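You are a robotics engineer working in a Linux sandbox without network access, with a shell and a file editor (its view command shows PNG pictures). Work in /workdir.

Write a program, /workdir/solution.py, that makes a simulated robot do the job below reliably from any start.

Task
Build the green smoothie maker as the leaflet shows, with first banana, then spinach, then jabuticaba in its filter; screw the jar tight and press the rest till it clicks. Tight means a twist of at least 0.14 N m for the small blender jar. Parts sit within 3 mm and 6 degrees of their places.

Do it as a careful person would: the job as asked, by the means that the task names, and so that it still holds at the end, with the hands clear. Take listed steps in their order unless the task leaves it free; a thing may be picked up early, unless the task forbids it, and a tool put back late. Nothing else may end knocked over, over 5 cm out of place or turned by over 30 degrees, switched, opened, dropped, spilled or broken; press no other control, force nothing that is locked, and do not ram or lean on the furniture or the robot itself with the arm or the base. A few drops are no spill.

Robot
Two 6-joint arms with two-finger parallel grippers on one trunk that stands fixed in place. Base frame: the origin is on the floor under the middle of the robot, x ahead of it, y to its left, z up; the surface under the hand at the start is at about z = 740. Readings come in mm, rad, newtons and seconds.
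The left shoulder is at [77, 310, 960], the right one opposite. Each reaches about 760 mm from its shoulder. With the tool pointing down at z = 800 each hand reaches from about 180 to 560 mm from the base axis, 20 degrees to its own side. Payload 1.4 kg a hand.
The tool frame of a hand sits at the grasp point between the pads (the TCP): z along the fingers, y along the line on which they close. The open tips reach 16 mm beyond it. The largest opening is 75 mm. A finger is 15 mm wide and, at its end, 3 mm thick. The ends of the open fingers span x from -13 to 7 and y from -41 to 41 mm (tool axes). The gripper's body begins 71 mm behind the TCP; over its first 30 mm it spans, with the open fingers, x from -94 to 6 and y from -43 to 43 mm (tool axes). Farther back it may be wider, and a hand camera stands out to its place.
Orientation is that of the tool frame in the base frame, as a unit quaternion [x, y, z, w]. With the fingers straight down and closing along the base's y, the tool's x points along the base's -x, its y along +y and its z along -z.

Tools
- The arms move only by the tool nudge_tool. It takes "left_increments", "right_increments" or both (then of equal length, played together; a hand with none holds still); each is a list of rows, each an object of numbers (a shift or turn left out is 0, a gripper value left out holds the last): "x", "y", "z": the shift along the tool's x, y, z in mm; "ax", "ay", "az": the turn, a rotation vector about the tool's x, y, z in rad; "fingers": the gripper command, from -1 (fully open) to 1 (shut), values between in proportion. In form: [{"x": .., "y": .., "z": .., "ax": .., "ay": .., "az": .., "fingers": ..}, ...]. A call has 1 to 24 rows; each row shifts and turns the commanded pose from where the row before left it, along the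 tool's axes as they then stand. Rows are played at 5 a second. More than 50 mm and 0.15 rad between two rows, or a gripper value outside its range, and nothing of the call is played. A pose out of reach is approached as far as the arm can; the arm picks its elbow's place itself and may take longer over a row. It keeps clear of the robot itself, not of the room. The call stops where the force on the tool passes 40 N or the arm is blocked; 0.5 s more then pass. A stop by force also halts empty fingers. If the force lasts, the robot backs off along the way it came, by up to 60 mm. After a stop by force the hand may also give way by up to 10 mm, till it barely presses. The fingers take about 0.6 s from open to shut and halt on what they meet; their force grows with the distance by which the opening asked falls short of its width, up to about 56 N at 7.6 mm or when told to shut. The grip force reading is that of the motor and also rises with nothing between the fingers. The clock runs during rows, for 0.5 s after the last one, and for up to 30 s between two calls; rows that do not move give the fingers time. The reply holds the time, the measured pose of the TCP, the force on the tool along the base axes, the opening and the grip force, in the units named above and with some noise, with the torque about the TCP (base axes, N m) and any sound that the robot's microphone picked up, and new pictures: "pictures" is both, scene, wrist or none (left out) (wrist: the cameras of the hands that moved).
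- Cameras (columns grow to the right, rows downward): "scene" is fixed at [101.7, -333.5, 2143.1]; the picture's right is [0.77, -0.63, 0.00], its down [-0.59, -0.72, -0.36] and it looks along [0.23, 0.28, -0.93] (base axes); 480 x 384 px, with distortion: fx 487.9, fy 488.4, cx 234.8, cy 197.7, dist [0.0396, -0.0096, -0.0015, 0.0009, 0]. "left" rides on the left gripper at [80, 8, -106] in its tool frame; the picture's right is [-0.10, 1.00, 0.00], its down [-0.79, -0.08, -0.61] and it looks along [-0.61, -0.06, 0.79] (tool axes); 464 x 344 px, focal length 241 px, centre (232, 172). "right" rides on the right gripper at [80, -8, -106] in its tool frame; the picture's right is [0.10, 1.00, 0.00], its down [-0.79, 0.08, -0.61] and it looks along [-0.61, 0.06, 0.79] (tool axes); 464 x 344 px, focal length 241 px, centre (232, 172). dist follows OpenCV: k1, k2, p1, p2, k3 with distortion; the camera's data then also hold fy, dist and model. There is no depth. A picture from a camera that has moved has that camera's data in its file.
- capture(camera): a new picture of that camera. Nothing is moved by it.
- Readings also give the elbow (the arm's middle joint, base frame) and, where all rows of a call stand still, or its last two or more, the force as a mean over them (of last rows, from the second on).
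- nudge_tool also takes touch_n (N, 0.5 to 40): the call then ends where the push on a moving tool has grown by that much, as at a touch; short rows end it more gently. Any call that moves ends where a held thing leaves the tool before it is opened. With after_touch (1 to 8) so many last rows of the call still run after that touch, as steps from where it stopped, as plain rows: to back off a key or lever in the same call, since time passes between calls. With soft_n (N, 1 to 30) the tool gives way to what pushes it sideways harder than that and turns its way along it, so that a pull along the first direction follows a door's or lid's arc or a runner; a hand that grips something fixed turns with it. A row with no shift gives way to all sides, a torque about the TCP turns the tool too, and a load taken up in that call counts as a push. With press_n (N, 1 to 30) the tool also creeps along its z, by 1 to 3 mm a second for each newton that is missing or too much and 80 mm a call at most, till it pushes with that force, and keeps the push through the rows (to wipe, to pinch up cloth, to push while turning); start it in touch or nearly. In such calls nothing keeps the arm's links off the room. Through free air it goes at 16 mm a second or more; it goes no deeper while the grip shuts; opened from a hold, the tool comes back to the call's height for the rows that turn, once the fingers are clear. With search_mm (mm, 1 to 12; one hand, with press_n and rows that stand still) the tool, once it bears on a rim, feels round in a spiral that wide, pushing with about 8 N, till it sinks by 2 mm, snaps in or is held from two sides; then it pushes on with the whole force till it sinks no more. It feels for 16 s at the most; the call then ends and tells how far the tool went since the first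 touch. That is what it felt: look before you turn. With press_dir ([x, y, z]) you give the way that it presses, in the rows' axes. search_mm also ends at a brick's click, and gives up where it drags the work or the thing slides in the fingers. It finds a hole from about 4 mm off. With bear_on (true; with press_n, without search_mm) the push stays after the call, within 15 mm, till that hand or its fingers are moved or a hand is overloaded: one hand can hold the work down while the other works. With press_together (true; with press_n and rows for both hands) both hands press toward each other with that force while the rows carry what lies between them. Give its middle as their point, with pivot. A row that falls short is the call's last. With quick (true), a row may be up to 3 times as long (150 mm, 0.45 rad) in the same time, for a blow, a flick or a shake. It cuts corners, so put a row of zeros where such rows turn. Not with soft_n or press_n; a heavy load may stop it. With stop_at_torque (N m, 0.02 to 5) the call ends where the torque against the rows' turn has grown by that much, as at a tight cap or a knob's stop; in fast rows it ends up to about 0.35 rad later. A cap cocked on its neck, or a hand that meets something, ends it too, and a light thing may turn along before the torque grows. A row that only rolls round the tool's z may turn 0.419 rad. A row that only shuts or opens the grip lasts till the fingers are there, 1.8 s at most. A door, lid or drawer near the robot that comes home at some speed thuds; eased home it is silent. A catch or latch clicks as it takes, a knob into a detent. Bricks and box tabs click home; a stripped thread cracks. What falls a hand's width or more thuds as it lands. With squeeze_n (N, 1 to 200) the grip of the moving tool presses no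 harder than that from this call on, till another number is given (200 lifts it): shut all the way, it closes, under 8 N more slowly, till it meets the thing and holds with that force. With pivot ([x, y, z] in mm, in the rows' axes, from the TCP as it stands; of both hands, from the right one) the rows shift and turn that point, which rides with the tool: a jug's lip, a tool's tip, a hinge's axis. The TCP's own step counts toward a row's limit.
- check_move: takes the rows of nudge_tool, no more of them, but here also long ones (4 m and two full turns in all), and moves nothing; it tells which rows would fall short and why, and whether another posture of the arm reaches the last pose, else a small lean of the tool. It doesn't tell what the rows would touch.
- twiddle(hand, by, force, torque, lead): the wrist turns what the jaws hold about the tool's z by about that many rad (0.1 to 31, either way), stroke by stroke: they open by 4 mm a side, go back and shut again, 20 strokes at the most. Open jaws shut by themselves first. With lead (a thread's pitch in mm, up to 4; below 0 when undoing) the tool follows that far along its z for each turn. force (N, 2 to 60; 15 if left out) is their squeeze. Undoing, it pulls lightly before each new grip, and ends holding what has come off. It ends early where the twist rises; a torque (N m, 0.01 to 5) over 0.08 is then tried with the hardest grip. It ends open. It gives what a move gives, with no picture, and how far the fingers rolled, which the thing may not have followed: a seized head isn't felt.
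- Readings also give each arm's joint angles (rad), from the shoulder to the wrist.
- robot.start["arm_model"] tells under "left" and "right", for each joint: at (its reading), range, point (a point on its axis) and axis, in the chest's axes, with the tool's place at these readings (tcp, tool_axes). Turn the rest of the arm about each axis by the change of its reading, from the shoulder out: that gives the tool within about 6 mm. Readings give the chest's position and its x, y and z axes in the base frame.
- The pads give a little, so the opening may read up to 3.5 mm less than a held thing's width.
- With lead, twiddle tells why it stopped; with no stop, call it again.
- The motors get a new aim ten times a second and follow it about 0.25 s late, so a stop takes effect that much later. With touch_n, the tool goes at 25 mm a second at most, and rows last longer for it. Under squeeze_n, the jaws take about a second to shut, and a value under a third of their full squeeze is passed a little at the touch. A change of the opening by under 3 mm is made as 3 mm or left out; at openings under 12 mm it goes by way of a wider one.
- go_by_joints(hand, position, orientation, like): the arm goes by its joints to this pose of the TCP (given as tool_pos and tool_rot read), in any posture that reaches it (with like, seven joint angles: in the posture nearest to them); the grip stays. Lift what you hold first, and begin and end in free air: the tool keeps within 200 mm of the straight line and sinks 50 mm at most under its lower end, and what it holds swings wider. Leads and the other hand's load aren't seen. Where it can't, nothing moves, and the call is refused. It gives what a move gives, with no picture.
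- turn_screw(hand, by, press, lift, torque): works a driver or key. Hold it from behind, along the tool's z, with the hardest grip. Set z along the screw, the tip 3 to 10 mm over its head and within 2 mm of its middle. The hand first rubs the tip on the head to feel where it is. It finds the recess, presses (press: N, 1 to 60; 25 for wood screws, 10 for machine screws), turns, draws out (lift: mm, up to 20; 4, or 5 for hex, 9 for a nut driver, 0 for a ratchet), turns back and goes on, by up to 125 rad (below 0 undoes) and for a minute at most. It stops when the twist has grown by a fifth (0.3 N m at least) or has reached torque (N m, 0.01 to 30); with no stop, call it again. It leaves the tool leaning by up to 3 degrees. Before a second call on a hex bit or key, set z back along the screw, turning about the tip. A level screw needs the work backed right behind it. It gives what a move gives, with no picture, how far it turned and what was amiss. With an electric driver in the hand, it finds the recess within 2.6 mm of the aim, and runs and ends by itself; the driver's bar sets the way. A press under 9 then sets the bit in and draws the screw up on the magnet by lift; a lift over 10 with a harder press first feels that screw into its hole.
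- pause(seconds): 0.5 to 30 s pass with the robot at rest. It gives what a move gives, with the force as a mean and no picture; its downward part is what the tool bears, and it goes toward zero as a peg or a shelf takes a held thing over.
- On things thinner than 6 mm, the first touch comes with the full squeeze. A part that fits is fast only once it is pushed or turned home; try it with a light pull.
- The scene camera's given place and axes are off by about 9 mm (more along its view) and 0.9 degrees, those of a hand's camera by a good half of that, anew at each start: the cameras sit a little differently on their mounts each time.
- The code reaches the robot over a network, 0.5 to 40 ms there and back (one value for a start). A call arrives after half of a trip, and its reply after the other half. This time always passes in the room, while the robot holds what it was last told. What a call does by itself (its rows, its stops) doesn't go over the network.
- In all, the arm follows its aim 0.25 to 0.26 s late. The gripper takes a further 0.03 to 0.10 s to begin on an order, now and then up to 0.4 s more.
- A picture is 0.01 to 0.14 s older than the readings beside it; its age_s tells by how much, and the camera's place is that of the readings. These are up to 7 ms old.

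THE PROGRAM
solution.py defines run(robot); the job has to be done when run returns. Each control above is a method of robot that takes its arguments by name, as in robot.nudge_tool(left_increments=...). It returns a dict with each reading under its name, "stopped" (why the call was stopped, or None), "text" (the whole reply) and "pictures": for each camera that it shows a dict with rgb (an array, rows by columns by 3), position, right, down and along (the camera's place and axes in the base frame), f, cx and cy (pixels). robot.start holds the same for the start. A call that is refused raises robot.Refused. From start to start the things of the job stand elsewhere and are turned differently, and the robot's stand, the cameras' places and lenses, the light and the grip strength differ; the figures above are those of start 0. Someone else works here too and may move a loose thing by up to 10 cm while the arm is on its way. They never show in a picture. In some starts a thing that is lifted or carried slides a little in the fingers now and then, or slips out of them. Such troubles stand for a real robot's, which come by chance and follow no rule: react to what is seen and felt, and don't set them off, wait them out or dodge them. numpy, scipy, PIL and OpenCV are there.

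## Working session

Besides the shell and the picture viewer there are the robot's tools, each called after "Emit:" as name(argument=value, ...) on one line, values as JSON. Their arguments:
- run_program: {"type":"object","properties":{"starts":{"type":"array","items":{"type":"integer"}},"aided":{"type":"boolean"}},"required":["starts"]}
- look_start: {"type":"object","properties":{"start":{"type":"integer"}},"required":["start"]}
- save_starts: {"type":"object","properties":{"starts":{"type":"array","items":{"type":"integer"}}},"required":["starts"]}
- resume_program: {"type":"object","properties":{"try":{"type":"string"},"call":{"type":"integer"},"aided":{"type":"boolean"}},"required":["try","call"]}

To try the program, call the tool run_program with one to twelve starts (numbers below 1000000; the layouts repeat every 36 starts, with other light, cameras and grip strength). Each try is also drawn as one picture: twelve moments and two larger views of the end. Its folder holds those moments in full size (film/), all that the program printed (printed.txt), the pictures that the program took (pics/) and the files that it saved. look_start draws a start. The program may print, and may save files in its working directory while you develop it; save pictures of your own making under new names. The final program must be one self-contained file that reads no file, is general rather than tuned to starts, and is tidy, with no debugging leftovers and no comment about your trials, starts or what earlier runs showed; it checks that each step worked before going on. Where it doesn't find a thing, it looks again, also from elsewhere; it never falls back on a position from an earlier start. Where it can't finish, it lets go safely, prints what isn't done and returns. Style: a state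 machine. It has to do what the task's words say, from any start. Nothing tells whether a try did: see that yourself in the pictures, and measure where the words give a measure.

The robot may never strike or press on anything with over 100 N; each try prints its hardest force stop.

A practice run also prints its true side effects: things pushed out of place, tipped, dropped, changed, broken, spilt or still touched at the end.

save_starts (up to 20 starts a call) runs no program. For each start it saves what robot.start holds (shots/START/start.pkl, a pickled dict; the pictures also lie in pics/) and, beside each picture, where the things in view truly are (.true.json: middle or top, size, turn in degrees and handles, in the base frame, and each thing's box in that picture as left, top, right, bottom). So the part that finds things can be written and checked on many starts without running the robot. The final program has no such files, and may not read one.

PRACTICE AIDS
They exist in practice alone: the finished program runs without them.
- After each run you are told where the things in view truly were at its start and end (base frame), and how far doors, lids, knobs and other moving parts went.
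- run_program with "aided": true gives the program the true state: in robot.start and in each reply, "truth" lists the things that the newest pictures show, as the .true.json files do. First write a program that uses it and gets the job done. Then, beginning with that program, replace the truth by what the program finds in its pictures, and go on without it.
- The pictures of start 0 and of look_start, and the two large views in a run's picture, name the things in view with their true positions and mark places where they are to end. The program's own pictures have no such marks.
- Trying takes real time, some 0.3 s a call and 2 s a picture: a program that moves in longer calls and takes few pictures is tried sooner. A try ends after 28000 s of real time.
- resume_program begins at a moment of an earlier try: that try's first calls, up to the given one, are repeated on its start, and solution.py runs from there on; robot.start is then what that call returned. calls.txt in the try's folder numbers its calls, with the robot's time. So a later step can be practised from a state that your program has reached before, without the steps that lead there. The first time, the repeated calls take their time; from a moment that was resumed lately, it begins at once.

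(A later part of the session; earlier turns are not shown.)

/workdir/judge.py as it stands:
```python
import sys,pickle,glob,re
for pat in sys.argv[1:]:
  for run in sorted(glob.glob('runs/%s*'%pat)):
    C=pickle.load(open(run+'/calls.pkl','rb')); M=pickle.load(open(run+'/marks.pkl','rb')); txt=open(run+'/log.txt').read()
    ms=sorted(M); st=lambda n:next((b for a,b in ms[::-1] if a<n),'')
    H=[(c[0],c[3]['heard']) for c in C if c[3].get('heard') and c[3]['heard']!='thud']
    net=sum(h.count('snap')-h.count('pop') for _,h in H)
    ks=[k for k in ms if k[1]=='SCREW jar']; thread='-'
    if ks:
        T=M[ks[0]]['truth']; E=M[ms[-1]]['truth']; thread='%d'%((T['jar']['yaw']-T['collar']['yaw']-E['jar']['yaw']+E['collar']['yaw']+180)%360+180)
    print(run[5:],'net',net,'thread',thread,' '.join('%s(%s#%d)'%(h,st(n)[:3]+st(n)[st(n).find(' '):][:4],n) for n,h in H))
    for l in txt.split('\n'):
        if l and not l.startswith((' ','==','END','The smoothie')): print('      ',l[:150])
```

Emit:
run_program(starts=[384,385,386,387,388,389,390,391,392,393,394,395], aided=true)

```text
start 384: the program ran to its end; ended at 1146 s after 734 calls; force stops 0; side effects: none; picture: runs/056_start384/film.png
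truly, at the start (base frame, mm): green motor base middle [514.0, -8.0, 793.0], turned -127.0 degrees; jar pad middle [442.0, 355.0, 758.0], turned -89.0 degrees; impeller plate middle [334.0, 329.0, 759.0], turned -89.0 degrees; gasket middle [444.0, 220.0, 757.0], turned -89.0 degrees; filter tube middle [476.0, -370.0, 817.0], turned -87.0 degrees; banana chunk middle [342.0, -207.0, 768.0], turned -87.0 degrees; frozen spinach ball middle [347.0, -292.0, 764.0], turned -87.0 degrees; frozen jabuticaba middle [351.0, -376.0, 763.0], turned -87.0 degrees; drive clutch middle [329.0, 193.0, 756.0], turned -89.0 degrees; jar collar middle [550.0, 356.0, 769.0], turned -89.0 degrees; small blender jar middle [549.0, -240.0, 823.0], turned -87.0 degrees; black jar lid middle [552.0, 221.0, 761.0], turned -89.0 degrees; filler cap middle [571.0, -365.0, 762.0], turned -87.0 degrees; beige fruit board middle [452.0, -286.0, 746.0], turned -87.0 degrees; grey draining board middle [443.0, 285.0, 747.0], turned -89.0 degrees
truly, at the end (base frame, mm): green motor base middle [514.0, -8.0, 793.0], turned -127.0 degrees; gasket middle [517.0, -10.0, 860.0], turned -126.0 degrees; filter tube middle [517.0, -11.0, 928.0], turned -44.0 degrees; banana chunk middle [517.0, -10.0, 896.0], turned -74.0 degrees; frozen spinach ball middle [518.0, -12.0, 931.0], turned -57.0 degrees; frozen jabuticaba middle [516.0, -9.0, 959.0], turned -37.0 degrees; jar collar middle [517.0, -10.0, 859.0], turned -139.0 degrees; small blender jar middle [505.0, -25.0, 938.0], turned -131.0 degrees; black jar lid middle [517.0, -10.0, 1018.0], turned -114.0 degrees; filler cap middle [517.0, -10.0, 1034.0], turned -46.0 degrees; grey draining board middle [443.0, 285.0, 747.0], turned -89.0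 degrees; beige fruit board middle [452.0, -286.0, 746.0], turned -87.0 degrees

start 385: the program ran to its end; ended at 1209 s after 774 calls; force stops 0; side effects: none; picture: runs/056_start385/film.png
truly, at the start (base frame, mm): green motor base middle [525.0, 26.0, 793.0], turned -107.0 degrees; jar pad middle [466.0, 371.0, 758.0], turned -100.0 degrees; impeller plate middle [355.0, 366.0, 759.0], turned -100.0 degrees; gasket middle [441.0, 238.0, 757.0], turned -100.0 degrees; filter tube middle [470.0, -372.0, 817.0], turned -87.0 degrees; banana chunk middle [335.0, -210.0, 768.0], turned -87.0 degrees; frozen spinach ball middle [340.0, -295.0, 764.0], turned -87.0 degrees; frozen jabuticaba middle [345.0, -380.0, 763.0], turned -87.0 degrees; drive clutch middle [324.0, 235.0, 756.0], turned -100.0 degrees; jar collar middle [572.0, 351.0, 769.0], turned -100.0 degrees; small blender jar middle [543.0, -242.0, 823.0], turned -87.0 degrees; black jar lid middle [548.0, 219.0, 761.0], turned -100.0 degrees; filler cap middle [565.0, -367.0, 762.0], turned -87.0 degrees; beige fruit board middle [445.0, -289.0, 746.0], turned -87.0 degrees; grey draining board middle [453.0, 302.0, 747.0], turned -100.0 degrees
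truly, at the end (base frame, mm): green motor base middle [524.0, 25.0, 793.0], turned -107.0 degrees; gasket middle [528.0, 25.0, 860.0], turned -132.0 degrees; filter tube middle [528.0, 25.0, 928.0], turned -43.0 degrees; banana chunk middle [528.0, 26.0, 896.0], turned -68.0 degrees; frozen spinach ball middle [529.0, 23.0, 931.0], turned -53.0 degrees; frozen jabuticaba middle [527.0, 26.0, 959.0], turned -36.0 degrees; jar collar middle [528.0, 24.0, 859.0], turned -141.0 degrees; small blender jar middle [523.0, 6.0, 938.0], turned -106.0 degrees; black jar lid middle [528.0, 24.0, 1018.0], turned -121.0 degrees; filler cap middle [528.0, 24.0, 1034.0], turned -44.0 degrees; beige fruit board middle [445.0, -289.0, 746.0], turned -87.0 degrees; grey draining board middle [453.0, 302.0, 747.0], turned -100.0 degrees

start 386: the program ran to its end; ended at 3020 s after 2064 calls; force stops 0; side effects: none; picture: runs/056_start386/film.png
truly, at the start (base frame, mm): green motor base middle [535.0, -1.0, 793.0], turned -127.0 degrees; jar pad middle [438.0, 346.0, 758.0], turned -91.0 degrees; impeller plate middle [330.0, 322.0, 759.0], turned -91.0 degrees; gasket middle [436.0, 211.0, 757.0], turned -91.0 degrees; filter tube middle [460.0, -386.0, 817.0], turned -92.0 degrees; banana chunk middle [343.0, -211.0, 768.0], turned -92.0 degrees; frozen spinach ball middle [339.0, -296.0, 764.0], turned -92.0 degrees; frozen jabuticaba middle [335.0, -381.0, 763.0], turned -92.0 degrees; drive clutch middle [321.0, 187.0, 756.0], turned -91.0 degrees; jar collar middle [546.0, 344.0, 769.0], turned -91.0 degrees; small blender jar middle [546.0, -264.0, 823.0], turned -92.0 degrees; black jar lid middle [544.0, 209.0, 761.0], turned -91.0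 degrees; filler cap middle [555.0, -390.0, 762.0], turned -92.0 degrees; beige fruit board middle [444.0, -301.0, 746.0], turned -92.0 degrees; grey draining board middle [437.0, 276.0, 747.0], turned -91.0 degrees
truly, at the end (base frame, mm): green motor base middle [531.0, 2.0, 793.0], turned -136.0 degrees; impeller plate middle [535.0, 0.0, 865.0], turned 179.0 degrees; gasket middle [534.0, 0.0, 860.0], turned -161.0 degrees; filter tube middle [535.0, 0.0, 928.0], turned -46.0 degrees; banana chunk middle [535.0, -2.0, 896.0], turned -79.0 degrees; frozen spinach ball middle [536.0, 0.0, 931.0], turned -62.0 degrees; frozen jabuticaba middle [535.0, 2.0, 959.0], turned -44.0 degrees; jar collar middle [533.0, -1.0, 859.0], turned -158.0 degrees; small blender jar middle [522.0, -16.0, 938.0], turned -125.0 degrees; black jar lid middle [533.0, -1.0, 1018.0], turned -113.0 degrees; filler cap middle [533.0, -1.0, 1034.0], turned -49.0 degrees; beige fruit board middle [444.0, -301.0, 746.0], turned -92.0 degrees; grey draining board middle [437.0, 276.0, 747.0], turned -91.0 degrees

start 387: the program ran to its end; ended at 331 s after 206 calls; force stops 0; side effects: none; picture: runs/056_start387/film.png
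truly, at the start (base frame, mm): green motor base middle [569.0, 26.0, 793.0], turned -76.0 degrees; jar pad middle [443.0, 342.0, 758.0], turned -88.0 degrees; impeller plate middle [336.0, 313.0, 759.0], turned -88.0 degrees; gasket middle [449.0, 207.0, 757.0], turned -88.0 degrees; filter tube middle [462.0, -367.0, 817.0], turned -95.0 degrees; banana chunk middle [351.0, -188.0, 768.0], turned -95.0 degrees; frozen spinach ball middle [345.0, -273.0, 764.0], turned -95.0 degrees; frozen jabuticaba middle [338.0, -357.0, 763.0], turned -95.0 degrees; drive clutch middle [335.0, 177.0, 756.0], turned -88.0 degrees; jar collar middle [551.0, 346.0, 769.0], turned -88.0 degrees; small blender jar middle [552.0, -248.0, 823.0], turned -95.0 degrees; black jar lid middle [557.0, 212.0, 761.0], turned -88.0 degrees; filler cap middle [557.0, -375.0, 762.0], turned -95.0 degrees; grey draining board middle [446.0, 272.0, 747.0], turned -88.0 degrees; beige fruit board middle [449.0, -281.0, 746.0], turned -95.0 degrees
truly, at the end (base frame, mm): green motor base middle [534.0, 38.0, 793.0], turned -77.0 degrees; jar pad middle [437.0, 341.0, 758.0], turned -86.0 degrees; impeller plate middle [336.0, 313.0, 759.0], turned -88.0 degrees; gasket middle [449.0, 207.0, 757.0], turned -88.0 degrees; filter tube middle [462.0, -367.0, 817.0], turned -95.0 degrees; banana chunk middle [351.0, -188.0, 768.0], turned -95.0 degrees; frozen spinach ball middle [345.0, -273.0, 764.0], turned -95.0 degrees; frozen jabuticaba middle [338.0, -357.0, 763.0], turned -95.0 degrees; drive clutch middle [538.0, 39.0, 841.0], turned -93.0 degrees; jar collar middle [538.0, 39.0, 859.0], turned -120.0 degrees; small blender jar middle [552.0, -248.0, 823.0], turned -95.0 degrees;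 black jar lid middle [557.0, 212.0, 761.0], turned -88.0 degrees; filler cap middle [557.0, -375.0, 762.0], turned -95.0 degrees; beige fruit board middle [449.0, -281.0, 746.0], turned -95.0 degrees; grey draining board middle [446.0, 272.0, 747.0], turned -88.0 degrees

start 388: the program ran to its end; ended at 1611 s after 1079 calls; force stops 0; side effects: none; picture: runs/056_start388/film.png
truly, at the start (base frame, mm): green motor base middle [559.0, 25.0, 793.0], turned -123.0 degrees; jar pad middle [453.0, 385.0, 758.0], turned -83.0 degrees; impeller plate middle [348.0, 347.0, 759.0], turned -83.0 degrees; gasket middle [468.0, 251.0, 757.0], turned -83.0 degrees; filter tube middle [466.0, -370.0, 817.0], turned -94.0 degrees; banana chunk middle [352.0, -193.0, 768.0], turned -94.0 degrees; frozen spinach ball middle [347.0, -277.0, 764.0], turned -94.0 degrees; frozen jabuticaba middle [341.0, -362.0, 763.0], turned -94.0 degrees; drive clutch middle [357.0, 212.0, 756.0], turned -83.0 degrees; jar collar middle [560.0, 397.0, 769.0], turned -83.0 degrees; small blender jar middle [554.0, -250.0, 823.0], turned -94.0 degrees; black jar lid middle [576.0, 263.0, 761.0], turned -83.0 degrees; filler cap middle [561.0, -376.0, 762.0], turned -94.0 degrees; beige fruit board middle [451.0, -284.0, 746.0], turned -94.0 degrees; grey draining board middle [461.0, 315.0, 747.0], turned -83.0 degrees
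truly, at the end (base frame, mm): green motor base middle [559.0, 26.0, 793.0], turned -123.0 degrees; gasket middle [562.0, 24.0, 860.0], turned -121.0 degrees; filter tube middle [561.0, 25.0, 928.0], turned -50.0 degrees; banana chunk middle [559.0, 26.0, 896.0], turned -80.0 degrees; frozen spinach ball middle [562.0, 25.0, 931.0], turned -64.0 degrees; frozen jabuticaba middle [560.0, 23.0, 959.0], turned -49.0 degrees; jar collar middle [563.0, 24.0, 859.0], turned -131.0 degrees; small blender jar middle [555.0, 6.0, 938.0], turned -112.0 degrees; black jar lid middle [563.0, 24.0, 1018.0], turned -107.0 degrees; filler cap middle [563.0, 24.0, 1034.0], turned -52.0 degrees; grey draining board middle [461.0, 315.0, 747.0], turned -83.0 degrees; beige fruit board middle [451.0, -284.0, 746.0], turned -94.0 degrees

start 389: the program ran to its end; ended at 2053 s after 1353 calls; force stops 0; side effects: none; picture: runs/056_start389/film.png
truly, at the start (base frame, mm): green motor base middle [555.0, -4.0, 793.0], turned -100.0 degrees; jar pad middle [443.0, 390.0, 758.0], turned -86.0 degrees; impeller plate middle [337.0, 358.0, 759.0], turned -86.0 degrees; gasket middle [452.0, 255.0, 757.0], turned -86.0 degrees; filter tube middle [471.0, -397.0, 817.0], turned -85.0 degrees; banana chunk middle [332.0, -238.0, 768.0], turned -85.0 degrees; frozen spinach ball middle [339.0, -323.0, 764.0], turned -85.0 degrees; frozen jabuticaba middle [347.0, -408.0, 763.0], turned -85.0 degrees; drive clutch middle [338.0, 223.0, 756.0], turned -86.0 degrees; jar collar middle [551.0, 397.0, 769.0], turned -86.0 degrees; small blender jar middle [540.0, -265.0, 823.0], turned -85.0 degrees; black jar lid middle [559.0, 262.0, 761.0], turned -86.0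 degrees; filler cap middle [566.0, -389.0, 762.0], turned -85.0 degrees; grey draining board middle [447.0, 320.0, 747.0], turned -86.0 degrees; beige fruit board middle [444.0, -314.0, 746.0], turned -85.0 degrees
truly, at the end (base frame, mm): green motor base middle [555.0, -4.0, 793.0], turned -101.0 degrees; gasket middle [559.0, -4.0, 860.0], turned -123.0 degrees; filter tube middle [557.0, -4.0, 928.0], turned -42.0 degrees; banana chunk middle [558.0, -4.0, 896.0], turned -82.0 degrees; frozen spinach ball middle [559.0, -4.0, 931.0], turned -50.0 degrees; frozen jabuticaba middle [560.0, -3.0, 959.0], turned -36.0 degrees; jar collar middle [559.0, -5.0, 859.0], turned -136.0 degrees; small blender jar middle [554.0, -23.0, 938.0], turned -106.0 degrees; black jar lid middle [559.0, -5.0, 1018.0], turned -113.0 degrees; filler cap middle [559.0, -5.0, 1034.0], turned -44.0 degrees; grey draining board middle [447.0, 321.0, 747.0], turned -86.0 degrees; beige fruit board middle [444.0, -314.0, 746.0], turned -85.0 degrees

start 390: the program ran to its end; ended at 1386 s after 872 calls; force stops 1, the hardest at 40 N; side effects: none; picture: runs/056_start390/film.png
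truly, at the start (base frame, mm): green motor base middle [582.0, 43.0, 793.0], turned -102.0 degrees; jar pad middle [456.0, 369.0, 758.0], turned -84.0 degrees; impeller plate middle [352.0, 333.0, 759.0], turned -84.0 degrees; gasket middle [471.0, 235.0, 757.0], turned -84.0 degrees; filter tube middle [482.0, -388.0, 817.0], turned -84.0 degrees; banana chunk middle [340.0, -232.0, 768.0], turned -84.0 degrees; frozen spinach ball middle [349.0, -317.0, 764.0], turned -84.0 degrees; frozen jabuticaba middle [358.0, -401.0, 763.0], turned -84.0 degrees; drive clutch middle [359.0, 198.0, 756.0], turned -84.0 degrees; jar collar middle [564.0, 380.0, 769.0], turned -84.0 degrees; small blender jar middle [548.0, -254.0, 823.0], turned -84.0 degrees; black jar lid middle [578.0, 246.0, 761.0], turned -84.0 degrees; filler cap middle [577.0, -378.0, 762.0], turned -84.0 degrees; beige fruit board middle [453.0, -306.0, 746.0], turned -84.0 degrees; grey draining board middle [464.0, 299.0, 747.0], turned -84.0 degrees
truly, at the end (base frame, mm): green motor base middle [582.0, 43.0, 793.0], turned -103.0 degrees; impeller plate middle [587.0, 43.0, 865.0], turned -126.0 degrees; gasket middle [586.0, 43.0, 860.0], turned -108.0 degrees; filter tube middle [587.0, 44.0, 928.0], turned -40.0 degrees; banana chunk middle [585.0, 45.0, 896.0], turned -93.0 degrees; frozen spinach ball middle [589.0, 44.0, 931.0], turned -49.0 degrees; frozen jabuticaba middle [585.0, 44.0, 959.0], turned -35.0 degrees; jar collar middle [586.0, 42.0, 859.0], turned -124.0 degrees; small blender jar middle [581.0, 24.0, 938.0], turned -105.0 degrees; black jar lid middle [586.0, 42.0, 1018.0], turned -104.0 degrees; filler cap middle [586.0, 42.0, 1034.0], turned -42.0 degrees; beige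 fruit board middle [453.0, -306.0, 746.0], turned -84.0 degrees; grey draining board middle [464.0, 300.0, 747.0], turned -84.0 degrees

start 391: the program ran to its end; ended at 2017 s after 1211 calls; force stops 1, the hardest at 40 N; side effects: none; picture: runs/056_start391/film.png
truly, at the start (base frame, mm): green motor base middle [580.0, 12.0, 793.0], turned -90.0 degrees; jar pad middle [469.0, 354.0, 758.0], turned -94.0 degrees; impeller plate middle [360.0, 337.0, 759.0], turned -94.0 degrees; gasket middle [459.0, 220.0, 757.0], turned -94.0 degrees; filter tube middle [451.0, -376.0, 817.0], turned -96.0 degrees; banana chunk middle [343.0, -194.0, 768.0], turned -96.0 degrees; frozen spinach ball middle [335.0, -279.0, 764.0], turned -96.0 degrees; frozen jabuticaba middle [327.0, -364.0, 763.0], turned -96.0 degrees; drive clutch middle [343.0, 203.0, 756.0], turned -94.0 degrees; jar collar middle [577.0, 347.0, 769.0], turned -94.0 degrees; small blender jar middle [543.0, -258.0, 823.0], turned -96.0 degrees; black jar lid middle [567.0, 212.0, 761.0], turned -94.0 degrees; filler cap middle [546.0, -385.0, 762.0], turned -96.0 degrees; beige fruit board middle [440.0, -289.0, 746.0], turned -96.0 degrees; grey draining board middle [464.0, 285.0, 747.0], turned -94.0 degrees
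truly, at the end (base frame, mm): green motor base middle [542.0, 29.0, 793.0], turned -89.0 degrees; jar pad middle [469.0, 354.0, 758.0], turned -96.0 degrees; gasket middle [546.0, 27.0, 855.0], turned 157.0 degrees; filter tube middle [547.0, 28.0, 923.0], turned -44.0 degrees; banana chunk middle [546.0, 27.0, 891.0], turned -74.0 degrees; frozen spinach ball middle [548.0, 28.0, 926.0], turned -55.0 degrees; frozen jabuticaba middle [545.0, 26.0, 954.0], turned -44.0 degrees; jar collar middle [545.0, 27.0, 854.0], turned 145.0 degrees; small blender jar middle [527.0, 19.0, 932.0], turned -156.0 degrees; black jar lid middle [544.0, 27.0, 1013.0], turned -107.0 degrees; filler cap middle [544.0, 27.0, 1029.0], turned -48.0 degrees; grey draining board middle [464.0, 285.0, 747.0], turned -94.0 degrees; beige fruit board middle [440.0, -289.0, 746.0], turned -96.0 degrees

start 392: the program ran to its end; ended at 1518 s after 977 calls; force stops 0; side effects: none; picture: runs/056_start392/film.png
truly, at the start (base frame, mm): green motor base middle [558.0, 31.0, 793.0], turned -82.0 degrees; jar pad middle [466.0, 363.0, 758.0], turned -93.0 degrees; impeller plate middle [357.0, 343.0, 759.0], turned -93.0 degrees; gasket middle [460.0, 228.0, 757.0], turned -93.0 degrees; filter tube middle [457.0, -391.0, 817.0], turned -98.0 degrees; banana chunk middle [358.0, -205.0, 768.0], turned -98.0 degrees; frozen spinach ball middle [345.0, -289.0, 764.0], turned -98.0 degrees; frozen jabuticaba middle [333.0, -373.0, 763.0], turned -98.0 degrees; drive clutch middle [344.0, 208.0, 756.0], turned -93.0 degrees; jar collar middle [574.0, 358.0, 769.0], turned -93.0 degrees; small blender jar middle [554.0, -278.0, 823.0], turned -98.0 degrees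; black jar lid middle [568.0, 224.0, 761.0], turned -93.0 degrees; filler cap middle [551.0, -405.0, 762.0], turned -98.0 degrees; beige fruit board middle [449.0, -304.0, 746.0], turned -98.0 degrees; grey draining board middle [463.0, 293.0, 747.0], turned -93.0 degrees
truly, at the end (base frame, mm): green motor base middle [555.0, 35.0, 793.0], turned -87.0 degrees; impeller plate middle [559.0, 36.0, 865.0], turned -160.0 degrees; gasket middle [559.0, 36.0, 860.0], turned -141.0 degrees; filter tube middle [558.0, 36.0, 928.0], turned -51.0 degrees; banana chunk middle [558.0, 36.0, 896.0], turned -83.0 degrees; frozen spinach ball middle [559.0, 37.0, 931.0], turned -66.0 degrees; frozen jabuticaba middle [559.0, 36.0, 959.0], turned -49.0 degrees; jar collar middle [559.0, 35.0, 859.0], turned -143.0 degrees; small blender jar middle [558.0, 16.0, 938.0], turned -92.0 degrees; black jar lid middle [559.0, 35.0, 1018.0], turned -112.0 degrees; filler cap middle [559.0, 35.0, 1034.0], turned -52.0 degrees; beige fruit board middle [449.0, -304.0, 746.0], turned -98.0 degrees; grey draining board middle [463.0, 293.0, 747.0], turned -93.0 degrees

start 393: the program ran to its end; ended at 1429 s after 931 calls; force stops 0; side effects: none; picture: runs/056_start393/film.png
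truly, at the start (base frame, mm): green motor base middle [528.0, -24.0, 793.0], turned -70.0 degrees; jar pad middle [431.0, 384.0, 758.0], turned -90.0 degrees; impeller plate middle [323.0, 359.0, 759.0], turned -90.0 degrees; gasket middle [432.0, 249.0, 757.0], turned -90.0 degrees; filter tube middle [458.0, -403.0, 817.0], turned -98.0 degrees; banana chunk middle [358.0, -217.0, 768.0], turned -98.0 degrees; frozen spinach ball middle [346.0, -301.0, 764.0], turned -98.0 degrees; frozen jabuticaba middle [334.0, -385.0, 763.0], turned -98.0 degrees; drive clutch middle [317.0, 224.0, 756.0], turned -90.0 degrees; jar collar middle [539.0, 385.0, 769.0], turned -90.0 degrees; small blender jar middle [555.0, -289.0, 823.0], turned -98.0 degrees; black jar lid middle [540.0, 250.0, 761.0], turned -90.0 degrees; filler cap middle [552.0, -416.0, 762.0], turned -98.0 degrees; grey draining board middle [431.0, 314.0, 747.0], turned -90.0 degrees; beige fruit board middle [450.0, -316.0, 746.0], turned -98.0 degrees
truly, at the end (base frame, mm): green motor base middle [528.0, -24.0, 793.0], turned -70.0 degrees; gasket middle [532.0, -22.0, 860.0], turned -128.0 degrees; filter tube middle [532.0, -23.0, 928.0], turned -53.0 degrees; banana chunk middle [533.0, -23.0, 896.0], turned -85.0 degrees; frozen spinach ball middle [533.0, -24.0, 931.0], turned -66.0 degrees; frozen jabuticaba middle [534.0, -21.0, 959.0], turned -49.0 degrees; jar collar middle [532.0, -23.0, 859.0], turned -143.0 degrees; small blender jar middle [538.0, -41.0, 938.0], turned -74.0 degrees; black jar lid middle [532.0, -23.0, 1018.0], turned -117.0 degrees; filler cap middle [532.0, -23.0, 1034.0], turned -55.0 degrees; grey draining board middle [432.0, 314.0, 747.0], turned -90.0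 degrees; beige fruit board middle [450.0, -316.0, 746.0], turned -98.0 degrees

start 394: the program ran to its end; ended at 1185 s after 705 calls; force stops 0; side effects: none; picture: runs/056_start394/film.png
truly, at the start (base frame, mm): green motor base middle [533.0, 48.0, 793.0], turned -56.0 degrees; jar pad middle [446.0, 394.0, 758.0], turned -92.0 degrees; impeller plate middle [337.0, 374.0, 759.0], turned -92.0 degrees; gasket middle [441.0, 260.0, 757.0], turned -92.0 degrees; filter tube middle [460.0, -383.0, 817.0], turned -96.0 degrees; banana chunk middle [353.0, -201.0, 768.0], turned -96.0 degrees; frozen spinach ball middle [344.0, -286.0, 764.0], turned -96.0 degrees; frozen jabuticaba middle [336.0, -370.0, 763.0], turned -96.0 degrees; drive clutch middle [325.0, 239.0, 756.0], turned -92.0 degrees; jar collar middle [554.0, 390.0, 769.0], turned -92.0 degrees; small blender jar middle [552.0, -266.0, 823.0], turned -96.0 degrees; black jar lid middle [548.0, 255.0, 761.0], turned -92.0 degrees; filler cap middle [554.0, -393.0, 762.0], turned -96.0 degrees; beige fruit board middle [449.0, -296.0, 746.0], turned -96.0 degrees; grey draining board middle [443.0, 325.0, 747.0], turned -92.0 degrees
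truly, at the end (base frame, mm): green motor base middle [533.0, 48.0, 793.0], turned -56.0 degrees; impeller plate middle [537.0, 51.0, 865.0], turned -135.0 degrees; gasket middle [537.0, 51.0, 860.0], turned -112.0 degrees; filter tube middle [460.0, -383.0, 817.0], turned -96.0 degrees; banana chunk middle [353.0, -201.0, 768.0], turned -96.0 degrees; frozen spinach ball middle [344.0, -286.0, 764.0], turned -96.0 degrees; frozen jabuticaba middle [336.0, -370.0, 763.0], turned -96.0 degrees; jar collar middle [537.0, 50.0, 859.0], turned -128.0 degrees; small blender jar middle [646.0, -187.0, 779.0], turned -145.0 degrees; black jar lid middle [548.0, 255.0, 761.0], turned -92.0 degrees; filler cap middle [554.0, -393.0, 762.0], turned -96.0 degrees; beige fruit board middle [449.0, -296.0, 746.0], turned -96.0 degrees; grey draining board middle [443.0, 325.0, 747.0], turned -92.0 degrees

start 395: the program ran to its end; ended at 1220 s after 757 calls; force stops 0; side effects: none; picture: runs/056_start395/film.png
truly, at the start (base frame, mm): green motor base middle [549.0, 29.0, 793.0], turned -92.0 degrees; jar pad middle [437.0, 364.0, 758.0], turned -86.0 degrees; impeller plate middle [330.0, 332.0, 759.0], turned -86.0 degrees; gasket middle [445.0, 230.0, 757.0], turned -86.0 degrees; filter tube middle [463.0, -382.0, 817.0], turned -91.0 degrees; banana chunk middle [341.0, -210.0, 768.0], turned -91.0 degrees; frozen spinach ball middle [340.0, -295.0, 764.0], turned -91.0 degrees; frozen jabuticaba middle [338.0, -380.0, 763.0], turned -91.0 degrees; drive clutch middle [332.0, 197.0, 756.0], turned -86.0 degrees; jar collar middle [544.0, 372.0, 769.0], turned -86.0 degrees; small blender jar middle [545.0, -258.0, 823.0], turned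 -91.0 degrees; black jar lid middle [553.0, 237.0, 761.0], turned -86.0 degrees; filler cap middle [558.0, -384.0, 762.0], turned -91.0 degrees; beige fruit board middle [445.0, -297.0, 746.0], turned -91.0 degrees; grey draining board middle [441.0, 295.0, 747.0], turned -86.0 degrees
truly, at the end (base frame, mm): green motor base middle [549.0, 29.0, 793.0], turned -92.0 degrees; impeller plate middle [554.0, 29.0, 865.0], turned -137.0 degrees; gasket middle [554.0, 28.0, 860.0], turned -119.0 degrees; filter tube middle [554.0, 27.0, 928.0], turned -45.0 degrees; banana chunk middle [553.0, 26.0, 896.0], turned -73.0 degrees; frozen spinach ball middle [553.0, 28.0, 931.0], turned -56.0 degrees; frozen jabuticaba middle [555.0, 24.0, 959.0], turned -43.0 degrees; jar collar middle [553.0, 29.0, 859.0], turned -130.0 degrees; small blender jar middle [552.0, 10.0, 938.0], turned -94.0 degrees; black jar lid middle [553.0, 29.0, 1018.0], turned -108.0 degrees; filler cap middle [553.0, 29.0, 1034.0], turned -47.0 degrees; grey draining board middle [441.0, 295.0, 747.0], turned -86.0 degrees; beige fruit board middle [445.0, -297.0, 746.0], turned -91.0 degrees
```

```bash
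cd /workdir && python3 judge.py 056 2>&1 | cut -c1-220; for s in 384 385 386 387 388 389 390 391 392 393 394 395; do echo "-- $s"; grep -E "^[a-z_]+: |^Not done|^Traceback|TRUTH moved" runs/056_start$s/log.txt | cut -c1-130; done
```

```text
056_start384 net 4 thread 360 snap(INS clu#87) snap(TAM col#194) pop(SCR jar#338) snap(TIG jar#426) snap(INS lid#671) snap(INS cap#724)
       !! TRUTH moved gasket [444. 220. 755.] -> [443. 214. 755.] tilt 0 yaw -90.0
056_start385 net 4 thread 360 snap(INS clu#77) snap(TAM col#169) pop(SCR jar#349) snap(TIG jar#431) snap(INS lid#688) snap(INS cap#764)
056_start386 net 4 thread 360 snap(INS clu#89) snap(TAM col#223) pop(SCR jar#1477) snap(TIG jar#1566) snap, pop(INS lid#1979) snap(REF lid#1997) snap(INS cap#2054)
       !! TRUTH moved gasket [436. 211. 755.] -> [436. 205. 756.] tilt 1 yaw -93.0
       insert: the jar does not go in
       insert: the jar does not go in
       insert: the jar does not go in
       !! TRUTH moved jar [548.3 -241.  750. ] -> [553. -238. 748.] tilt 0 yaw -87.0
       insert: the jar does not go in
       insert: the jar does not go in
       insert: the jar does not go in
       insert: the jar does not go in
       tighten: the jar is not tight yet
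       tighten: the jar is not tight yet
056_start387 net 2 thread - snap(INS clu#62) snap(REG col#160)
       grasp: the left arm fell short: stopped in row 8 (left hand): the held thing left the tool; the commanded pose is now the measured one
       carry: the pad has left the fingers
       check: the collar has not clicked
       !! TRUTH moved base [568.9 27.9 832. ] -> [559.9 32.9 832. ] tilt 0 yaw -77.0
       !! TRUTH moved base [559.9 32.9 832. ] -> [539.9 39.9 834. ] tilt 2 yaw -77.0
       insert: the base is not seen where it was
       !! TRUTH moved collar [543. 41. 841.] -> [538. 39. 838.] tilt 0 yaw -120.0
       locate: the right arm fell short: row 6 (row 6: the arm would meet the other arm; short by 5.0 mm and 0.017 rad)
       locate: the right arm fell short: row 6 (row 6: the arm would meet the other arm; short by 5.0 mm and 0.017 rad)
       locate: the right arm fell short: row 5 (row 5: the arm would meet the other arm; short by 4.0 mm and 0.017 rad)
       locate: the right arm fell short: row 7 (row 7: the arm would meet the other arm; short by 4.0 mm and 0.017 rad)
       locate: the right arm fell short: row 6 (row 6: the arm would meet the other arm; short by 6.0 mm and 0.017 rad)
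       locate: the right arm fell short: row 6 (row 6: the arm would meet the other arm; short by 5.0 mm and 0.017 rad)
       locate: the right arm fell short: row 6 (row 6: the arm would meet the other arm; short by 6.0 mm and 0.017 rad)
       locate: the right arm fell short: row 5 (row 5: the arm would meet the other arm; short by 4.0 mm and 0.017 rad)
       locate: the right arm fell short: row 7 (row 7: the arm would meet the other arm; short by 5.0 mm and 0.017 rad)
       Not done: collar, impeller, gasket, jar, filter, banana, spinach, jabuticaba, lid, cap.
056_start388 net 4 thread 360 snap(INS clu#68) snap(TAM col#229) pop(SCR jar#677) snap(TIG jar#770) snap(INS lid#1021) snap(INS cap#1069)
       insert: the jar does not go in
       insert: the jar does not go in
056_start389 net 4 thread 360 snap(INS clu#97) snap(TAM col#222) pop(SCR jar#873) snap(TIG jar#955) snap(INS lid#1266) pop(REL lid#1267) snap(REF lid#1284) snap(INS cap#1343)
       !! TRUTH moved gasket [452. 255. 755.] -> [450. 250. 755.] tilt 0 yaw -86.0
       insert: the jar does not go in
       insert: the jar does not go in
       insert: the jar does not go in
056_start390 net 4 thread 360 snap(INS clu#83) snap(TAM col#193) pop(SCR jar#364) snap(TIG jar#436) snap, pop(INS lid#807) snap(REF lid#825) snap(INS cap#863)
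056_start391 net 3 thread 338 snap(INS clu#74) snap(REG col#206) pop(SCR jar#472) snap(INS lid#962) snap(INS cap#1080)
       grasp: the left arm fell short: stopped in row 9 (left hand): the held thing left the tool; the commanded pose is now the measured one
       carry: the pad has left the fingers
       check: the right arm fell short: row 6 (row 6: the arm would meet the other arm; short by 14.0 mm and 0.087 rad)
       check: the right arm fell short: row 6 (row 6: the arm would meet the other arm; short by 8.0 mm and 0.052 rad)
       check: the right arm fell short: row 6 (row 6: the arm would meet the other arm; short by 10.0 mm and 0.052 rad)
       check: the right arm fell short: row 6 (row 6: the arm would meet the other arm; short by 8.0 mm and 0.052 rad)
       check: the collar has not clicked
       !! TRUTH moved base [584. 12. 832.] -> [574.  16.9 832. ] tilt 0 yaw -91.0
       !! TRUTH moved base [574.  16.9 832. ] -> [565.  21.9 832. ] tilt 0 yaw -91.0
       !! TRUTH moved base [565.  21.9 832. ] -> [549. 28. 834.] tilt 2 yaw -90.0
       insert: the base is not seen where it was
       check: the base is not seen where it was
       recover: the right arm fell short: row 6 (row 6: the arm would meet the other arm; short by 8.0 mm and 0.035 rad)
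       recover: the right arm fell short: row 6 (row 6: the arm would meet the other arm; short by 9.0 mm and 0.035 rad)
       screw: the right arm fell short: stopped in row 11 (right hand): the held thing left the tool; the commanded pose is now the measured one
       tighten: the right arm fell short: stopped in row 5 (right hand): the held thing left the tool; the commanded pose is now the measured one
       Not done: a catch that has popped open.
056_start392 net 4 thread 360 snap(INS clu#77) snap(TAM col#172) pop(SCR jar#432) snap(TIG jar#521) snap(INS lid#849) snap(INS cap#967)
       locate: the cap is not where it was
056_start393 net 4 thread 360 snap(INS clu#63) snap(TAM col#176) pop(SCR jar#453) snap(TIG jar#537) snap, pop(INS lid#860) snap(REF lid#878) snap(INS cap#921)
       !! TRUTH moved jar [557.6 -270.2 748. ] -> [483.3 -279.1 748. ] tilt 0 yaw -97.0
       grasp: the jar is not where it was
056_start394 net 2 thread - snap(INS clu#96) snap(TAM col#231)
       carry: the right arm fell short: stopped in row 4 (right hand): the held thing left the tool; the commanded pose is now the measured one
       !! TRUTH moved jar [652. -179.3 718. ] -> [660.6 -176.1 704. ] tilt 86 yaw -145.0
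       locate: the jar is not where it was
       seek: the jar is not to be found
       locate: the jar is not where it was
       seek: the jar is not to be found
       locate: the jar is not where it was
       seek: the jar is not to be found
       locate: the jar is not where it was
       seek: the jar is not to be found
       locate: the jar is not where it was
       seek: the jar is not to be found
       Not done: jar, filter, banana, spinach, jabuticaba, lid, cap.
056_start395 net 4 thread 360 snap(INS clu#69) snap(TAM col#160) pop(SCR jar#330) snap(TIG jar#418) snap, pop(INS lid#689) snap(REF lid#707) snap(INS cap#747)
       !! TRUTH moved gasket [445. 230. 755.] -> [447. 224. 755.] tilt 1 yaw -89.0
-- 384
!! TRUTH moved gasket [444. 220. 755.] -> [443. 214. 755.] tilt 0 yaw -90.0
-- 385
-- 386
!! TRUTH moved gasket [436. 211. 755.] -> [436. 205. 756.] tilt 1 yaw -93.0
insert: the jar does not go in
insert: the jar does not go in
insert: the jar does not go in
!! TRUTH moved jar [548.3 -241.  750. ] -> [553. -238. 748.] tilt 0 yaw -87.0
insert: the jar does not go in
insert: the jar does not go in
insert: the jar does not go in
insert: the jar does not go in
tighten: the jar is not tight yet
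tighten: the jar is not tight yet
-- 387
grasp: the left arm fell short: stopped in row 8 (left hand): the held thing left the tool; the commanded pose is now the measured
carry: the pad has left the fingers
check: the collar has not clicked
!! TRUTH moved base [568.9 27.9 832. ] -> [559.9 32.9 832. ] tilt 0 yaw -77.0
!! TRUTH moved base [559.9 32.9 832. ] -> [539.9 39.9 834. ] tilt 2 yaw -77.0
insert: the base is not seen where it was
!! TRUTH moved collar [543. 41. 841.] -> [538. 39. 838.] tilt 0 yaw -120.0
locate: the right arm fell short: row 6 (row 6: the arm would meet the other arm; short by 5.0 mm and 0.017 rad)
locate: the right arm fell short: row 6 (row 6: the arm would meet the other arm; short by 5.0 mm and 0.017 rad)
locate: the right arm fell short: row 5 (row 5: the arm would meet the other arm; short by 4.0 mm and 0.017 rad)
locate: the right arm fell short: row 7 (row 7: the arm would meet the other arm; short by 4.0 mm and 0.017 rad)
locate: the right arm fell short: row 6 (row 6: the arm would meet the other arm; short by 6.0 mm and 0.017 rad)
locate: the right arm fell short: row 6 (row 6: the arm would meet the other arm; short by 5.0 mm and 0.017 rad)
locate: the right arm fell short: row 6 (row 6: the arm would meet the other arm; short by 6.0 mm and 0.017 rad)
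locate: the right arm fell short: row 5 (row 5: the arm would meet the other arm; short by 4.0 mm and 0.017 rad)
locate: the right arm fell short: row 7 (row 7: the arm would meet the other arm; short by 5.0 mm and 0.017 rad)
Not done: collar, impeller, gasket, jar, filter, banana, spinach, jabuticaba, lid, cap.
-- 388
insert: the jar does not go in
insert: the jar does not go in
-- 389
!! TRUTH moved gasket [452. 255. 755.] -> [450. 250. 755.] tilt 0 yaw -86.0
insert: the jar does not go in
insert: the jar does not go in
insert: the jar does not go in
-- 390
-- 391
grasp: the left arm fell short: stopped in row 9 (left hand): the held thing left the tool; the commanded pose is now the measured
carry: the pad has left the fingers
check: the right arm fell short: row 6 (row 6: the arm would meet the other arm; short by 14.0 mm and 0.087 rad)
check: the right arm fell short: row 6 (row 6: the arm would meet the other arm; short by 8.0 mm and 0.052 rad)
check: the right arm fell short: row 6 (row 6: the arm would meet the other arm; short by 10.0 mm and 0.052 rad)
check: the right arm fell short: row 6 (row 6: the arm would meet the other arm; short by 8.0 mm and 0.052 rad)
check: the collar has not clicked
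!! TRUTH moved base [584. 12. 832.] -> [574.  16.9 832. ] tilt 0 yaw -91.0
!! TRUTH moved base [574.  16.9 832. ] -> [565.  21.9 832. ] tilt 0 yaw -91.0
!! TRUTH moved base [565.  21.9 832. ] -> [549. 28. 834.] tilt 2 yaw -90.0
insert: the base is not seen where it was
check: the base is not seen where it was
recover: the right arm fell short: row 6 (row 6: the arm would meet the other arm; short by 8.0 mm and 0.035 rad)
recover: the right arm fell short: row 6 (row 6: the arm would meet the other arm; short by 9.0 mm and 0.035 rad)
screw: the right arm fell short: stopped in row 11 (right hand): the held thing left the tool; the commanded pose is now the measu
tighten: the right arm fell short: stopped in row 5 (right hand): the held thing left the tool; the commanded pose is now the meas
Not done: a catch that has popped open.
-- 392
locate: the cap is not where it was
-- 393
!! TRUTH moved jar [557.6 -270.2 748. ] -> [483.3 -279.1 748. ] tilt 0 yaw -97.0
grasp: the jar is not where it was
-- 394
carry: the right arm fell short: stopped in row 4 (right hand): the held thing left the tool; the commanded pose is now the measur
!! TRUTH moved jar [652. -179.3 718. ] -> [660.6 -176.1 704. ] tilt 86 yaw -145.0
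locate: the jar is not where it was
seek: the jar is not to be found
locate: the jar is not where it was
seek: the jar is not to be found
locate: the jar is not where it was
seek: the jar is not to be found
locate: the jar is not where it was
seek: the jar is not to be found
locate: the jar is not where it was
seek: the jar is not to be found
Not done: jar, filter, banana, spinach, jabuticaba, lid, cap.
-- 395
!! TRUTH moved gasket [445. 230. 755.] -> [447. 224. 755.] tilt 1 yaw -89.0
```

```bash
cd /workdir && awk '/^== LOCATE pad/{on=1} /^== LOCATE collar/{exit} on' runs/056_start387/log.txt | cut -c1-200; echo; awk '/^== GRASP pad/{on=1} /^== LOCATE collar/{exit} on' runs/056_start391/log.txt | cut -c1-200
```

```text
== LOCATE pad #67 t128 try0
 look25 #68 r: base 0.79
 look26 #71 l: pad 0.66 gask 0.57 coll 0.77 lid 0.69
== GRASP pad #71 t134 try0
  grip swing 0.00 pitch 34 aside -34 place swing 0.00
  pad est [445.5 344.7 755.4] tilt 0.1 | err [2.5 2.7 0.4] true tilt 0 yaw -88
 look27 #74 l: pad 0.65
 look28 #76 l: pad 0.58
 look29 #78 l: pad 0.59
  settle [-1. -2.1 1.4] -> [0.4 -0.  0.7] 2
  #81 t148 l {'squeeze_n': 14} f [0. -0.1 0.1] w 30.1 gf 12.2 | 
  #82 t150 l f [0. 0.3 0.8] w 12.8 gf 0.0 | stopped in row 8 (left hand): the held thing left the tool; the commanded pose is now the measured one
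grasp: the left arm fell short: stopped in row 8 (left hand): the held thing left the tool; the commanded pose is now the measured one
== RECOVER pad #82 t150 try1
== CARRY pad #83 t152 try1
 look30 #84 r: base 0.82
carry: the pad has left the fingers
== RECOVER pad #87 t159 try2
== RELEASE pad #87 t159 try2
== CHECK pad #88 t160 try2
 look31 #89 r: base 0.68 pad 0.36(2)
 look32 #90 l: base 0.63(2) -pad 0.18/0.31
  pad est [-1.  0.7 -1.9] tilt 1.0 | err [134.8 -313.4  75.1] true tilt 0 yaw -86
== ADVANCE pad #90 t160 try2

== GRASP pad #84 t149 try0
  grip swing 0.00 pitch 34 aside -34 place swing 0.00
  pad est [460.6 354.7 755.5] tilt 0.0 | err [-8.4 0.7 0.5] true tilt 0 yaw -94
 look33 #87 l: pad 0.65
 look34 #89 l: pad 0.62
 look35 #91 l: pad 0.58
  settle [-2.2 -0.6 1.2] -> [0.6 -0.1 -0.5] 2
  #94 t163 l {'squeeze_n': 14} f [0.1 -0.5 1.9] w 30.0 gf 10.2 | 
  #95 t165 l f [2.4 -0.2 -1.7] w 19.9 gf 0.0 | stopped in row 9 (left hand): the held thing left the tool; the commanded pose is now the measured one
grasp: the left arm fell short: stopped in row 9 (left hand): the held thing left the tool; the commanded pose is now the measured one
== RECOVER pad #95 t165 try1
== CARRY pad #96 t167 try1
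 look36 #97 r: base 0.76
carry: the pad has left the fingers
== RECOVER pad #100 t174 try2
== RELEASE pad #100 t174 try2
== CHECK pad #101 t176 try2
 look37 #102 r: base 0.61/0.67 -pad 0.26/0.34
 look38 #103 l: base 0.57 -pad 0.27
  pad est [0. 0. 0.] tilt 0.4 | err [114. -342.  77.] true tilt 0 yaw -96
 look39 #104 r: base 0.63 -pad 0.26
 look40 #105 l: base 0.56 -pad 0.21
  pad est [0. 0. 0.] tilt 0.4 | err [114. -342.  77.] true tilt 0 yaw -96
  #106 t179 r f [4.1 2.4 1.4] w 74.9 gf 0.1 | right hand out of reach, approached as far as the arm can: row 6 (row 6: the arm would meet the other arm; short by 14.0 mm and 0.087 rad)
check: the right arm fell short: row 6 (row 6: the arm would meet the other arm; short by 14.0 mm and 0.087 rad)
== RECOVER pad #106 t179 try3
 look41 #110 r: base 0.62
== CHECK pad #110 t183 try3
 look42 #111 r: base 0.61 -pad 0.29
 look43 #112 l: base 0.53 -pad 0.24
  pad est [0. -0. 0.] tilt 0.4 | err [114. -342.  77.] true tilt 0 yaw -96
 look44 #113 r: base 0.62 -pad 0.25
 look45 #114 l: base 0.53 -pad 0.24
  pad est [-0. 0. 0.] tilt 0.4 | err [114. -342.  77.] true tilt 0 yaw -96
  #115 t187 r f [-3.8 -3.1 -2.1] w 74.9 gf 0.0 | right hand out of reach, approached as far as the arm can: row 6 (row 6: the arm would meet the other arm; short by 8.0 mm and 0.052 rad)
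check: the right arm fell short: row 6 (row 6: the arm would meet the other arm; short by 8.0 mm and 0.052 rad)
== RECOVER pad #115 t187 try4
 look46 #118 r: base 0.68
== CHECK pad #118 t190 try4
 look47 #119 r: base 0.68 -pad 0.26/0.31
 look48 #120 l: base 0.57 -pad 0.23
  pad est [-0. -0. -0.] tilt 0.4 | err [114. -342.  77.] true tilt 0 yaw -96
 look49 #121 r: base 0.71 -pad 0.28
 look50 #122 l: base 0.58 -pad 0.23
  pad est [0. 0. -0.] tilt 0.4 | err [114. -342.  77.] true tilt 0 yaw -96
  #123 t193 r f [-1. -1.1 -0.5] w 74.9 gf 0.1 | right hand out of reach, approached as far as the arm can: row 6 (row 6: the arm would meet the other arm; short by 10.0 mm and 0.052 rad)
check: the right arm fell short: row 6 (row 6: the arm would meet the other arm; short by 10.0 mm and 0.052 rad)
== RECOVER pad #123 t193 try5
 look51 #126 r: base 0.68
== CHECK pad #126 t196 try5
 look52 #127 r: base 0.69 -pad 0.31
 look53 #128 l: base 0.57 -pad 0.22
  pad est [-0. -0. 0.] tilt 0.4 | err [114. -342.  77.] true tilt 0 yaw -96
 look54 #129 r: base 0.71 -pad 0.25
 look55 #130 l: base 0.58 -pad 0.25
  pad est [0. 0. 0.] tilt 0.5 | err [114. -342.  77.] true tilt 0 yaw -96
  #131 t199 r f [-1.5 -2.3 -0.9] w 74.9 gf 0.1 | right hand out of reach, approached as far as the arm can: row 6 (row 6: the arm would meet the other arm; short by 8.0 mm and 0.052 rad)
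check: the right arm fell short: row 6 (row 6: the arm would meet the other arm; short by 8.0 mm and 0.052 rad)
== RECOVER pad #131 t199 try6
 look56 #134 r: base 0.70
== CHECK pad #134 t202 try6
 look57 #135 r: base 0.70 -pad 0.23/0.30
 look58 #136 l: base 0.56 -pad 0.22
  pad est [0. -0. 0.] tilt 0.5 | err [114. -342.  77.] true tilt 0 yaw -96
 look59 #137 r: base 0.70 pad 0.36(3)
 look60 #138 l: base 0.61 -pad 0.21
  pad est [-1.3 1. -2.2] tilt 3.4 | err [112.7 -341.  74.8] true tilt 0 yaw -96
== ADVANCE pad #138 t202 try6
```

```bash
cd /workdir && awk '/^== GRASP jar/{on=1} /^== SEEK jar/{exit} on' runs/056_start394/log.txt | cut -c1-220; cat t_calls.py
```

```text
== GRASP jar #348 t506 try0
  grip swing -0.10 pitch 48 aside 47 place swing 0.10
  jar est [551.2 -249.2 748.3] tilt 0.3 | err [-2.8 -2.1 0.3] true tilt 0 yaw -96
 look111 #351 r: jar 0.56(2)
 look112 #353 r: jar 0.51
 look113 #355 r: jar 0.63
  settle [0.3 -0.4 -0.3] -> [0.3 -0.4 -0.3] 0
  #356 t517 r {'squeeze_n': 200} f [0.2 0.8 0.9] w 4.7 gf 49.8 | 
 look114 #360 r: jar 0.60(2)
  in hand [111.6 -36. 102.6] axis [-42.8 -4.7 -37.9]
  jar est [560.5 -245.2 791.5] tilt 1.7 | err [-2.2 -2.1 1.5] true tilt 2 yaw -95
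== CARRY jar #360 t522 try0
 look115 #361 l: base 0.71 coll 0.77
  #362 t524 r f [-0.9 -0.5 -1.6] w 0.0 gf 38.3 | stopped in row 4 (right hand): the held thing left the tool; the commanded pose is now the measured one
carry: the right arm fell short: stopped in row 4 (right hand): the held thing left the tool; the commanded pose is now the measured one
== RECOVER jar #362 t524 try1
!! TRUTH moved jar [652. -179.3 718. ] -> [660.6 -176.1 704. ] tilt 86 yaw -145.0
== LOCATE jar #363 t525 try1
 look116 #364 l: base 0.70 coll 0.80
 look117 #365 l:
 look118 #366 r: base 0.72 coll 0.80
  bearing base near 0 -> 50 true -146.0
 look119 #369 r: -jar 0.18 cap 0.70
locate: the jar is not where it was
import sys,pickle,glob,numpy as np
np.set_printoptions(precision=3,suppress=True,linewidth=200)
run=glob.glob('runs/%s*'%sys.argv[1])[0]; a,b=int(sys.argv[2]),int(sys.argv[3])
for c in pickle.load(open(run+'/calls.pkl','rb')):
    if a<=c[0]<=b and c[1]!='capture':
        o=c[3]; s='left' if 'left_increments' in c[2] else 'right'
        print(c[0],s[0],len(c[2][s+'_increments']),o[s+'_tool_pos'],np.array(o[s+'_joint angles'])[[0,1,3,4,5,6]],'f',o[s+'_ft_force'],o.get('heard',''))
```

```bash
cd /workdir && awk '/^== GRASP jar/{on=1} /^== RECOVER jar/{exit} on' runs/056_start389/log.txt | cut -c1-160 | head -70
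```

```text
== GRASP jar #311 t478 try0
  grip swing 0.32 pitch 54 aside 47 place swing -0.32
  jar est [535.7 -246.2 748.6] tilt 0.4 | err [-2.6 -0.1 0.6] true tilt 0 yaw -85
 look105 #314 r: jar 0.70(2)
 look106 #316 r: jar 0.39
 look107 #318 r: jar 0.44/0.51
  settle [-0.5 -0.6 0. ] -> [-0.5 -0.6 0. ] 0
  #319 t491 r {'squeeze_n': 200} f [-0.8 -0.3 0.9] w 4.7 gf 59.9 | 
 look108 #323 r: jar 0.56(3)
  in hand [120.2 -36.6 93.1] axis [-46.1 -4.5 -33.8]
  jar est [543.1 -241.8 791.4] tilt 2.5 | err [0.1 0.2 0.4] true tilt 3 yaw -87
== CARRY jar #323 t496 try0
 look109 #324 l: base 0.64 coll 0.81
 look110 #328 l: base 0.66 coll 0.83 jar 0.30(4)
 look111 #329 r: jar 0.65
  jar est [-0.3 -1.3 77.9] tilt 0.8 | err [1. -1.6 1.9] true tilt 1 yaw -101
 look112 #330 l:
  bearing jar near -99 -> -105 true -101.0
 look113 #333 l: base 0.58 coll 0.78 jar 0.32
 look114 #334 r: jar 0.46/0.59(4)
  jar est [5.  3.3 76.9] tilt 1.0 | err [5.3 -3.3 1.9] true tilt 1 yaw -95
== INSERT jar #335 t510 try0
 look115 #336 l: base 0.57 coll 0.76 jar 0.41(3)
 look116 #337 r: jar 0.57/0.70(3)
  jar est [0.6 -2.2 56.4] tilt 0.2 | err [4.8 -3.9 1.4] true tilt 0 yaw -95
  settle [-0.4 -2.2 2.4] -> [-1.3 -1.4 -0.3] 12
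 look117 #350 l: base 0.57 coll 0.75 jar 0.44(3)
 look118 #351 r: jar 0.67
  jar est [-3. -2.9 53.1] tilt 0.4 | err [3.6 -4.5 1.1] true tilt 1 yaw -94
  settle [-3.7 -0.9 -0.9] -> [0. 0.5 1.1] 1
 look119 #353 l: base 0.57 coll 0.76 jar 0.39
 look120 #354 r: jar 0.59
  jar est [-0.9 -0.4 54.6] tilt 1.0 | err [3.7 -5.  0.6] true tilt 2 yaw -94
 look121 #356 l: base 0.60 coll 0.72 jar 0.37
 look122 #357 r: jar 0.63
  jar est [0.4 -0.1 49.7] tilt 2.4 | err [3. -4.7 1.7] true tilt 3 yaw -94
 look123 #359 l: base 0.61 coll 0.79 jar 0.32
 look124 #360 r: jar 0.67
  jar est [-0.6 -1. 54.1] tilt 0.1 | err [3.7 -5.7 0.1] true tilt 1 yaw -95
 look125 #362 l: base 0.59 coll 0.75 jar 0.35
 look126 #363 r: jar 0.69
  jar est [-0.6 -1.4 49.1] tilt 0.5 | err [3.7 -6.1 0.1] true tilt 1 yaw -95
 look127 #365 l: base 0.53/0.58 coll 0.69 jar 0.34
 look128 #366 r: jar 0.67
  jar est [-0.8 -0.5 51.7] tilt 0.6 | err [3.8 -5.2 -0.3] true tilt 1 yaw -94
  settle [-3.2 1. -2.2] -> [-0.4 0.2 0.3] 9
 look129 #376 l: base 0.53/0.58 coll 0.71 jar 0.39
 look130 #377 r: jar 0.62
  jar est [1.7 -0.1 53.6] tilt 1.2 | err [3.3 -5.7 -0.4] true tilt 1 yaw -94
 look131 #379 l: base 0.57 coll 0.67 jar 0.37
 look132 #380 r: jar 0.65
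  jar est [3.3 0.6 48.9] tilt 0.5 | err [3.9 -6.1 -0.1] true tilt 1 yaw -94
 look133 #382 l: base 0.56 coll 0.73 jar 0.39
 look134 #383 r: jar 0.54
  jar est [-1.4 1.4 55.9] tilt 0.4 | err [3.2 -6.3 -0.1] true tilt 1 yaw -94
 look135 #385 l: base 0.58 coll 0.63 jar 0.34
 look136 #386 r: jar 0.49/0.58
  jar est [-0.5 1.5 48.5] tilt 0.8 | err [4.1 -6.1 -0.5] true tilt 1 yaw -94
 look137 #388 l: base 0.56 coll 0.74 jar 0.37
 look138 #389 r: jar 0.60
  jar est [-2.4 -0.8 51.4] tilt 0.5 | err [3.9 -6.5 -0.6] true tilt 0 yaw -95
  settle [-2.  3. -2.6] -> [-0.1 -0.3 -0. ] 10
 look139 #400 l: base 0.55 coll 0.75 jar 0.38
 look140 #401 r: jar 0.55
  jar est [0.4 -3. 53.3] tilt 0.3 | err [4. -6.6 -0.7] true tilt 1 yaw -94
 look141 #403 l: base 0.62 coll 0.77 jar 0.39
 look142 #404 r: jar 0.61
  jar est [2.9 -1.5 47.2] tilt 1.0 | err [4.5 -6.1 -0.8] true tilt 2 yaw -94
 look143 #406 l: base 0.61 coll 0.78 jar 0.36
 look144 #407 r: jar 0.62
```

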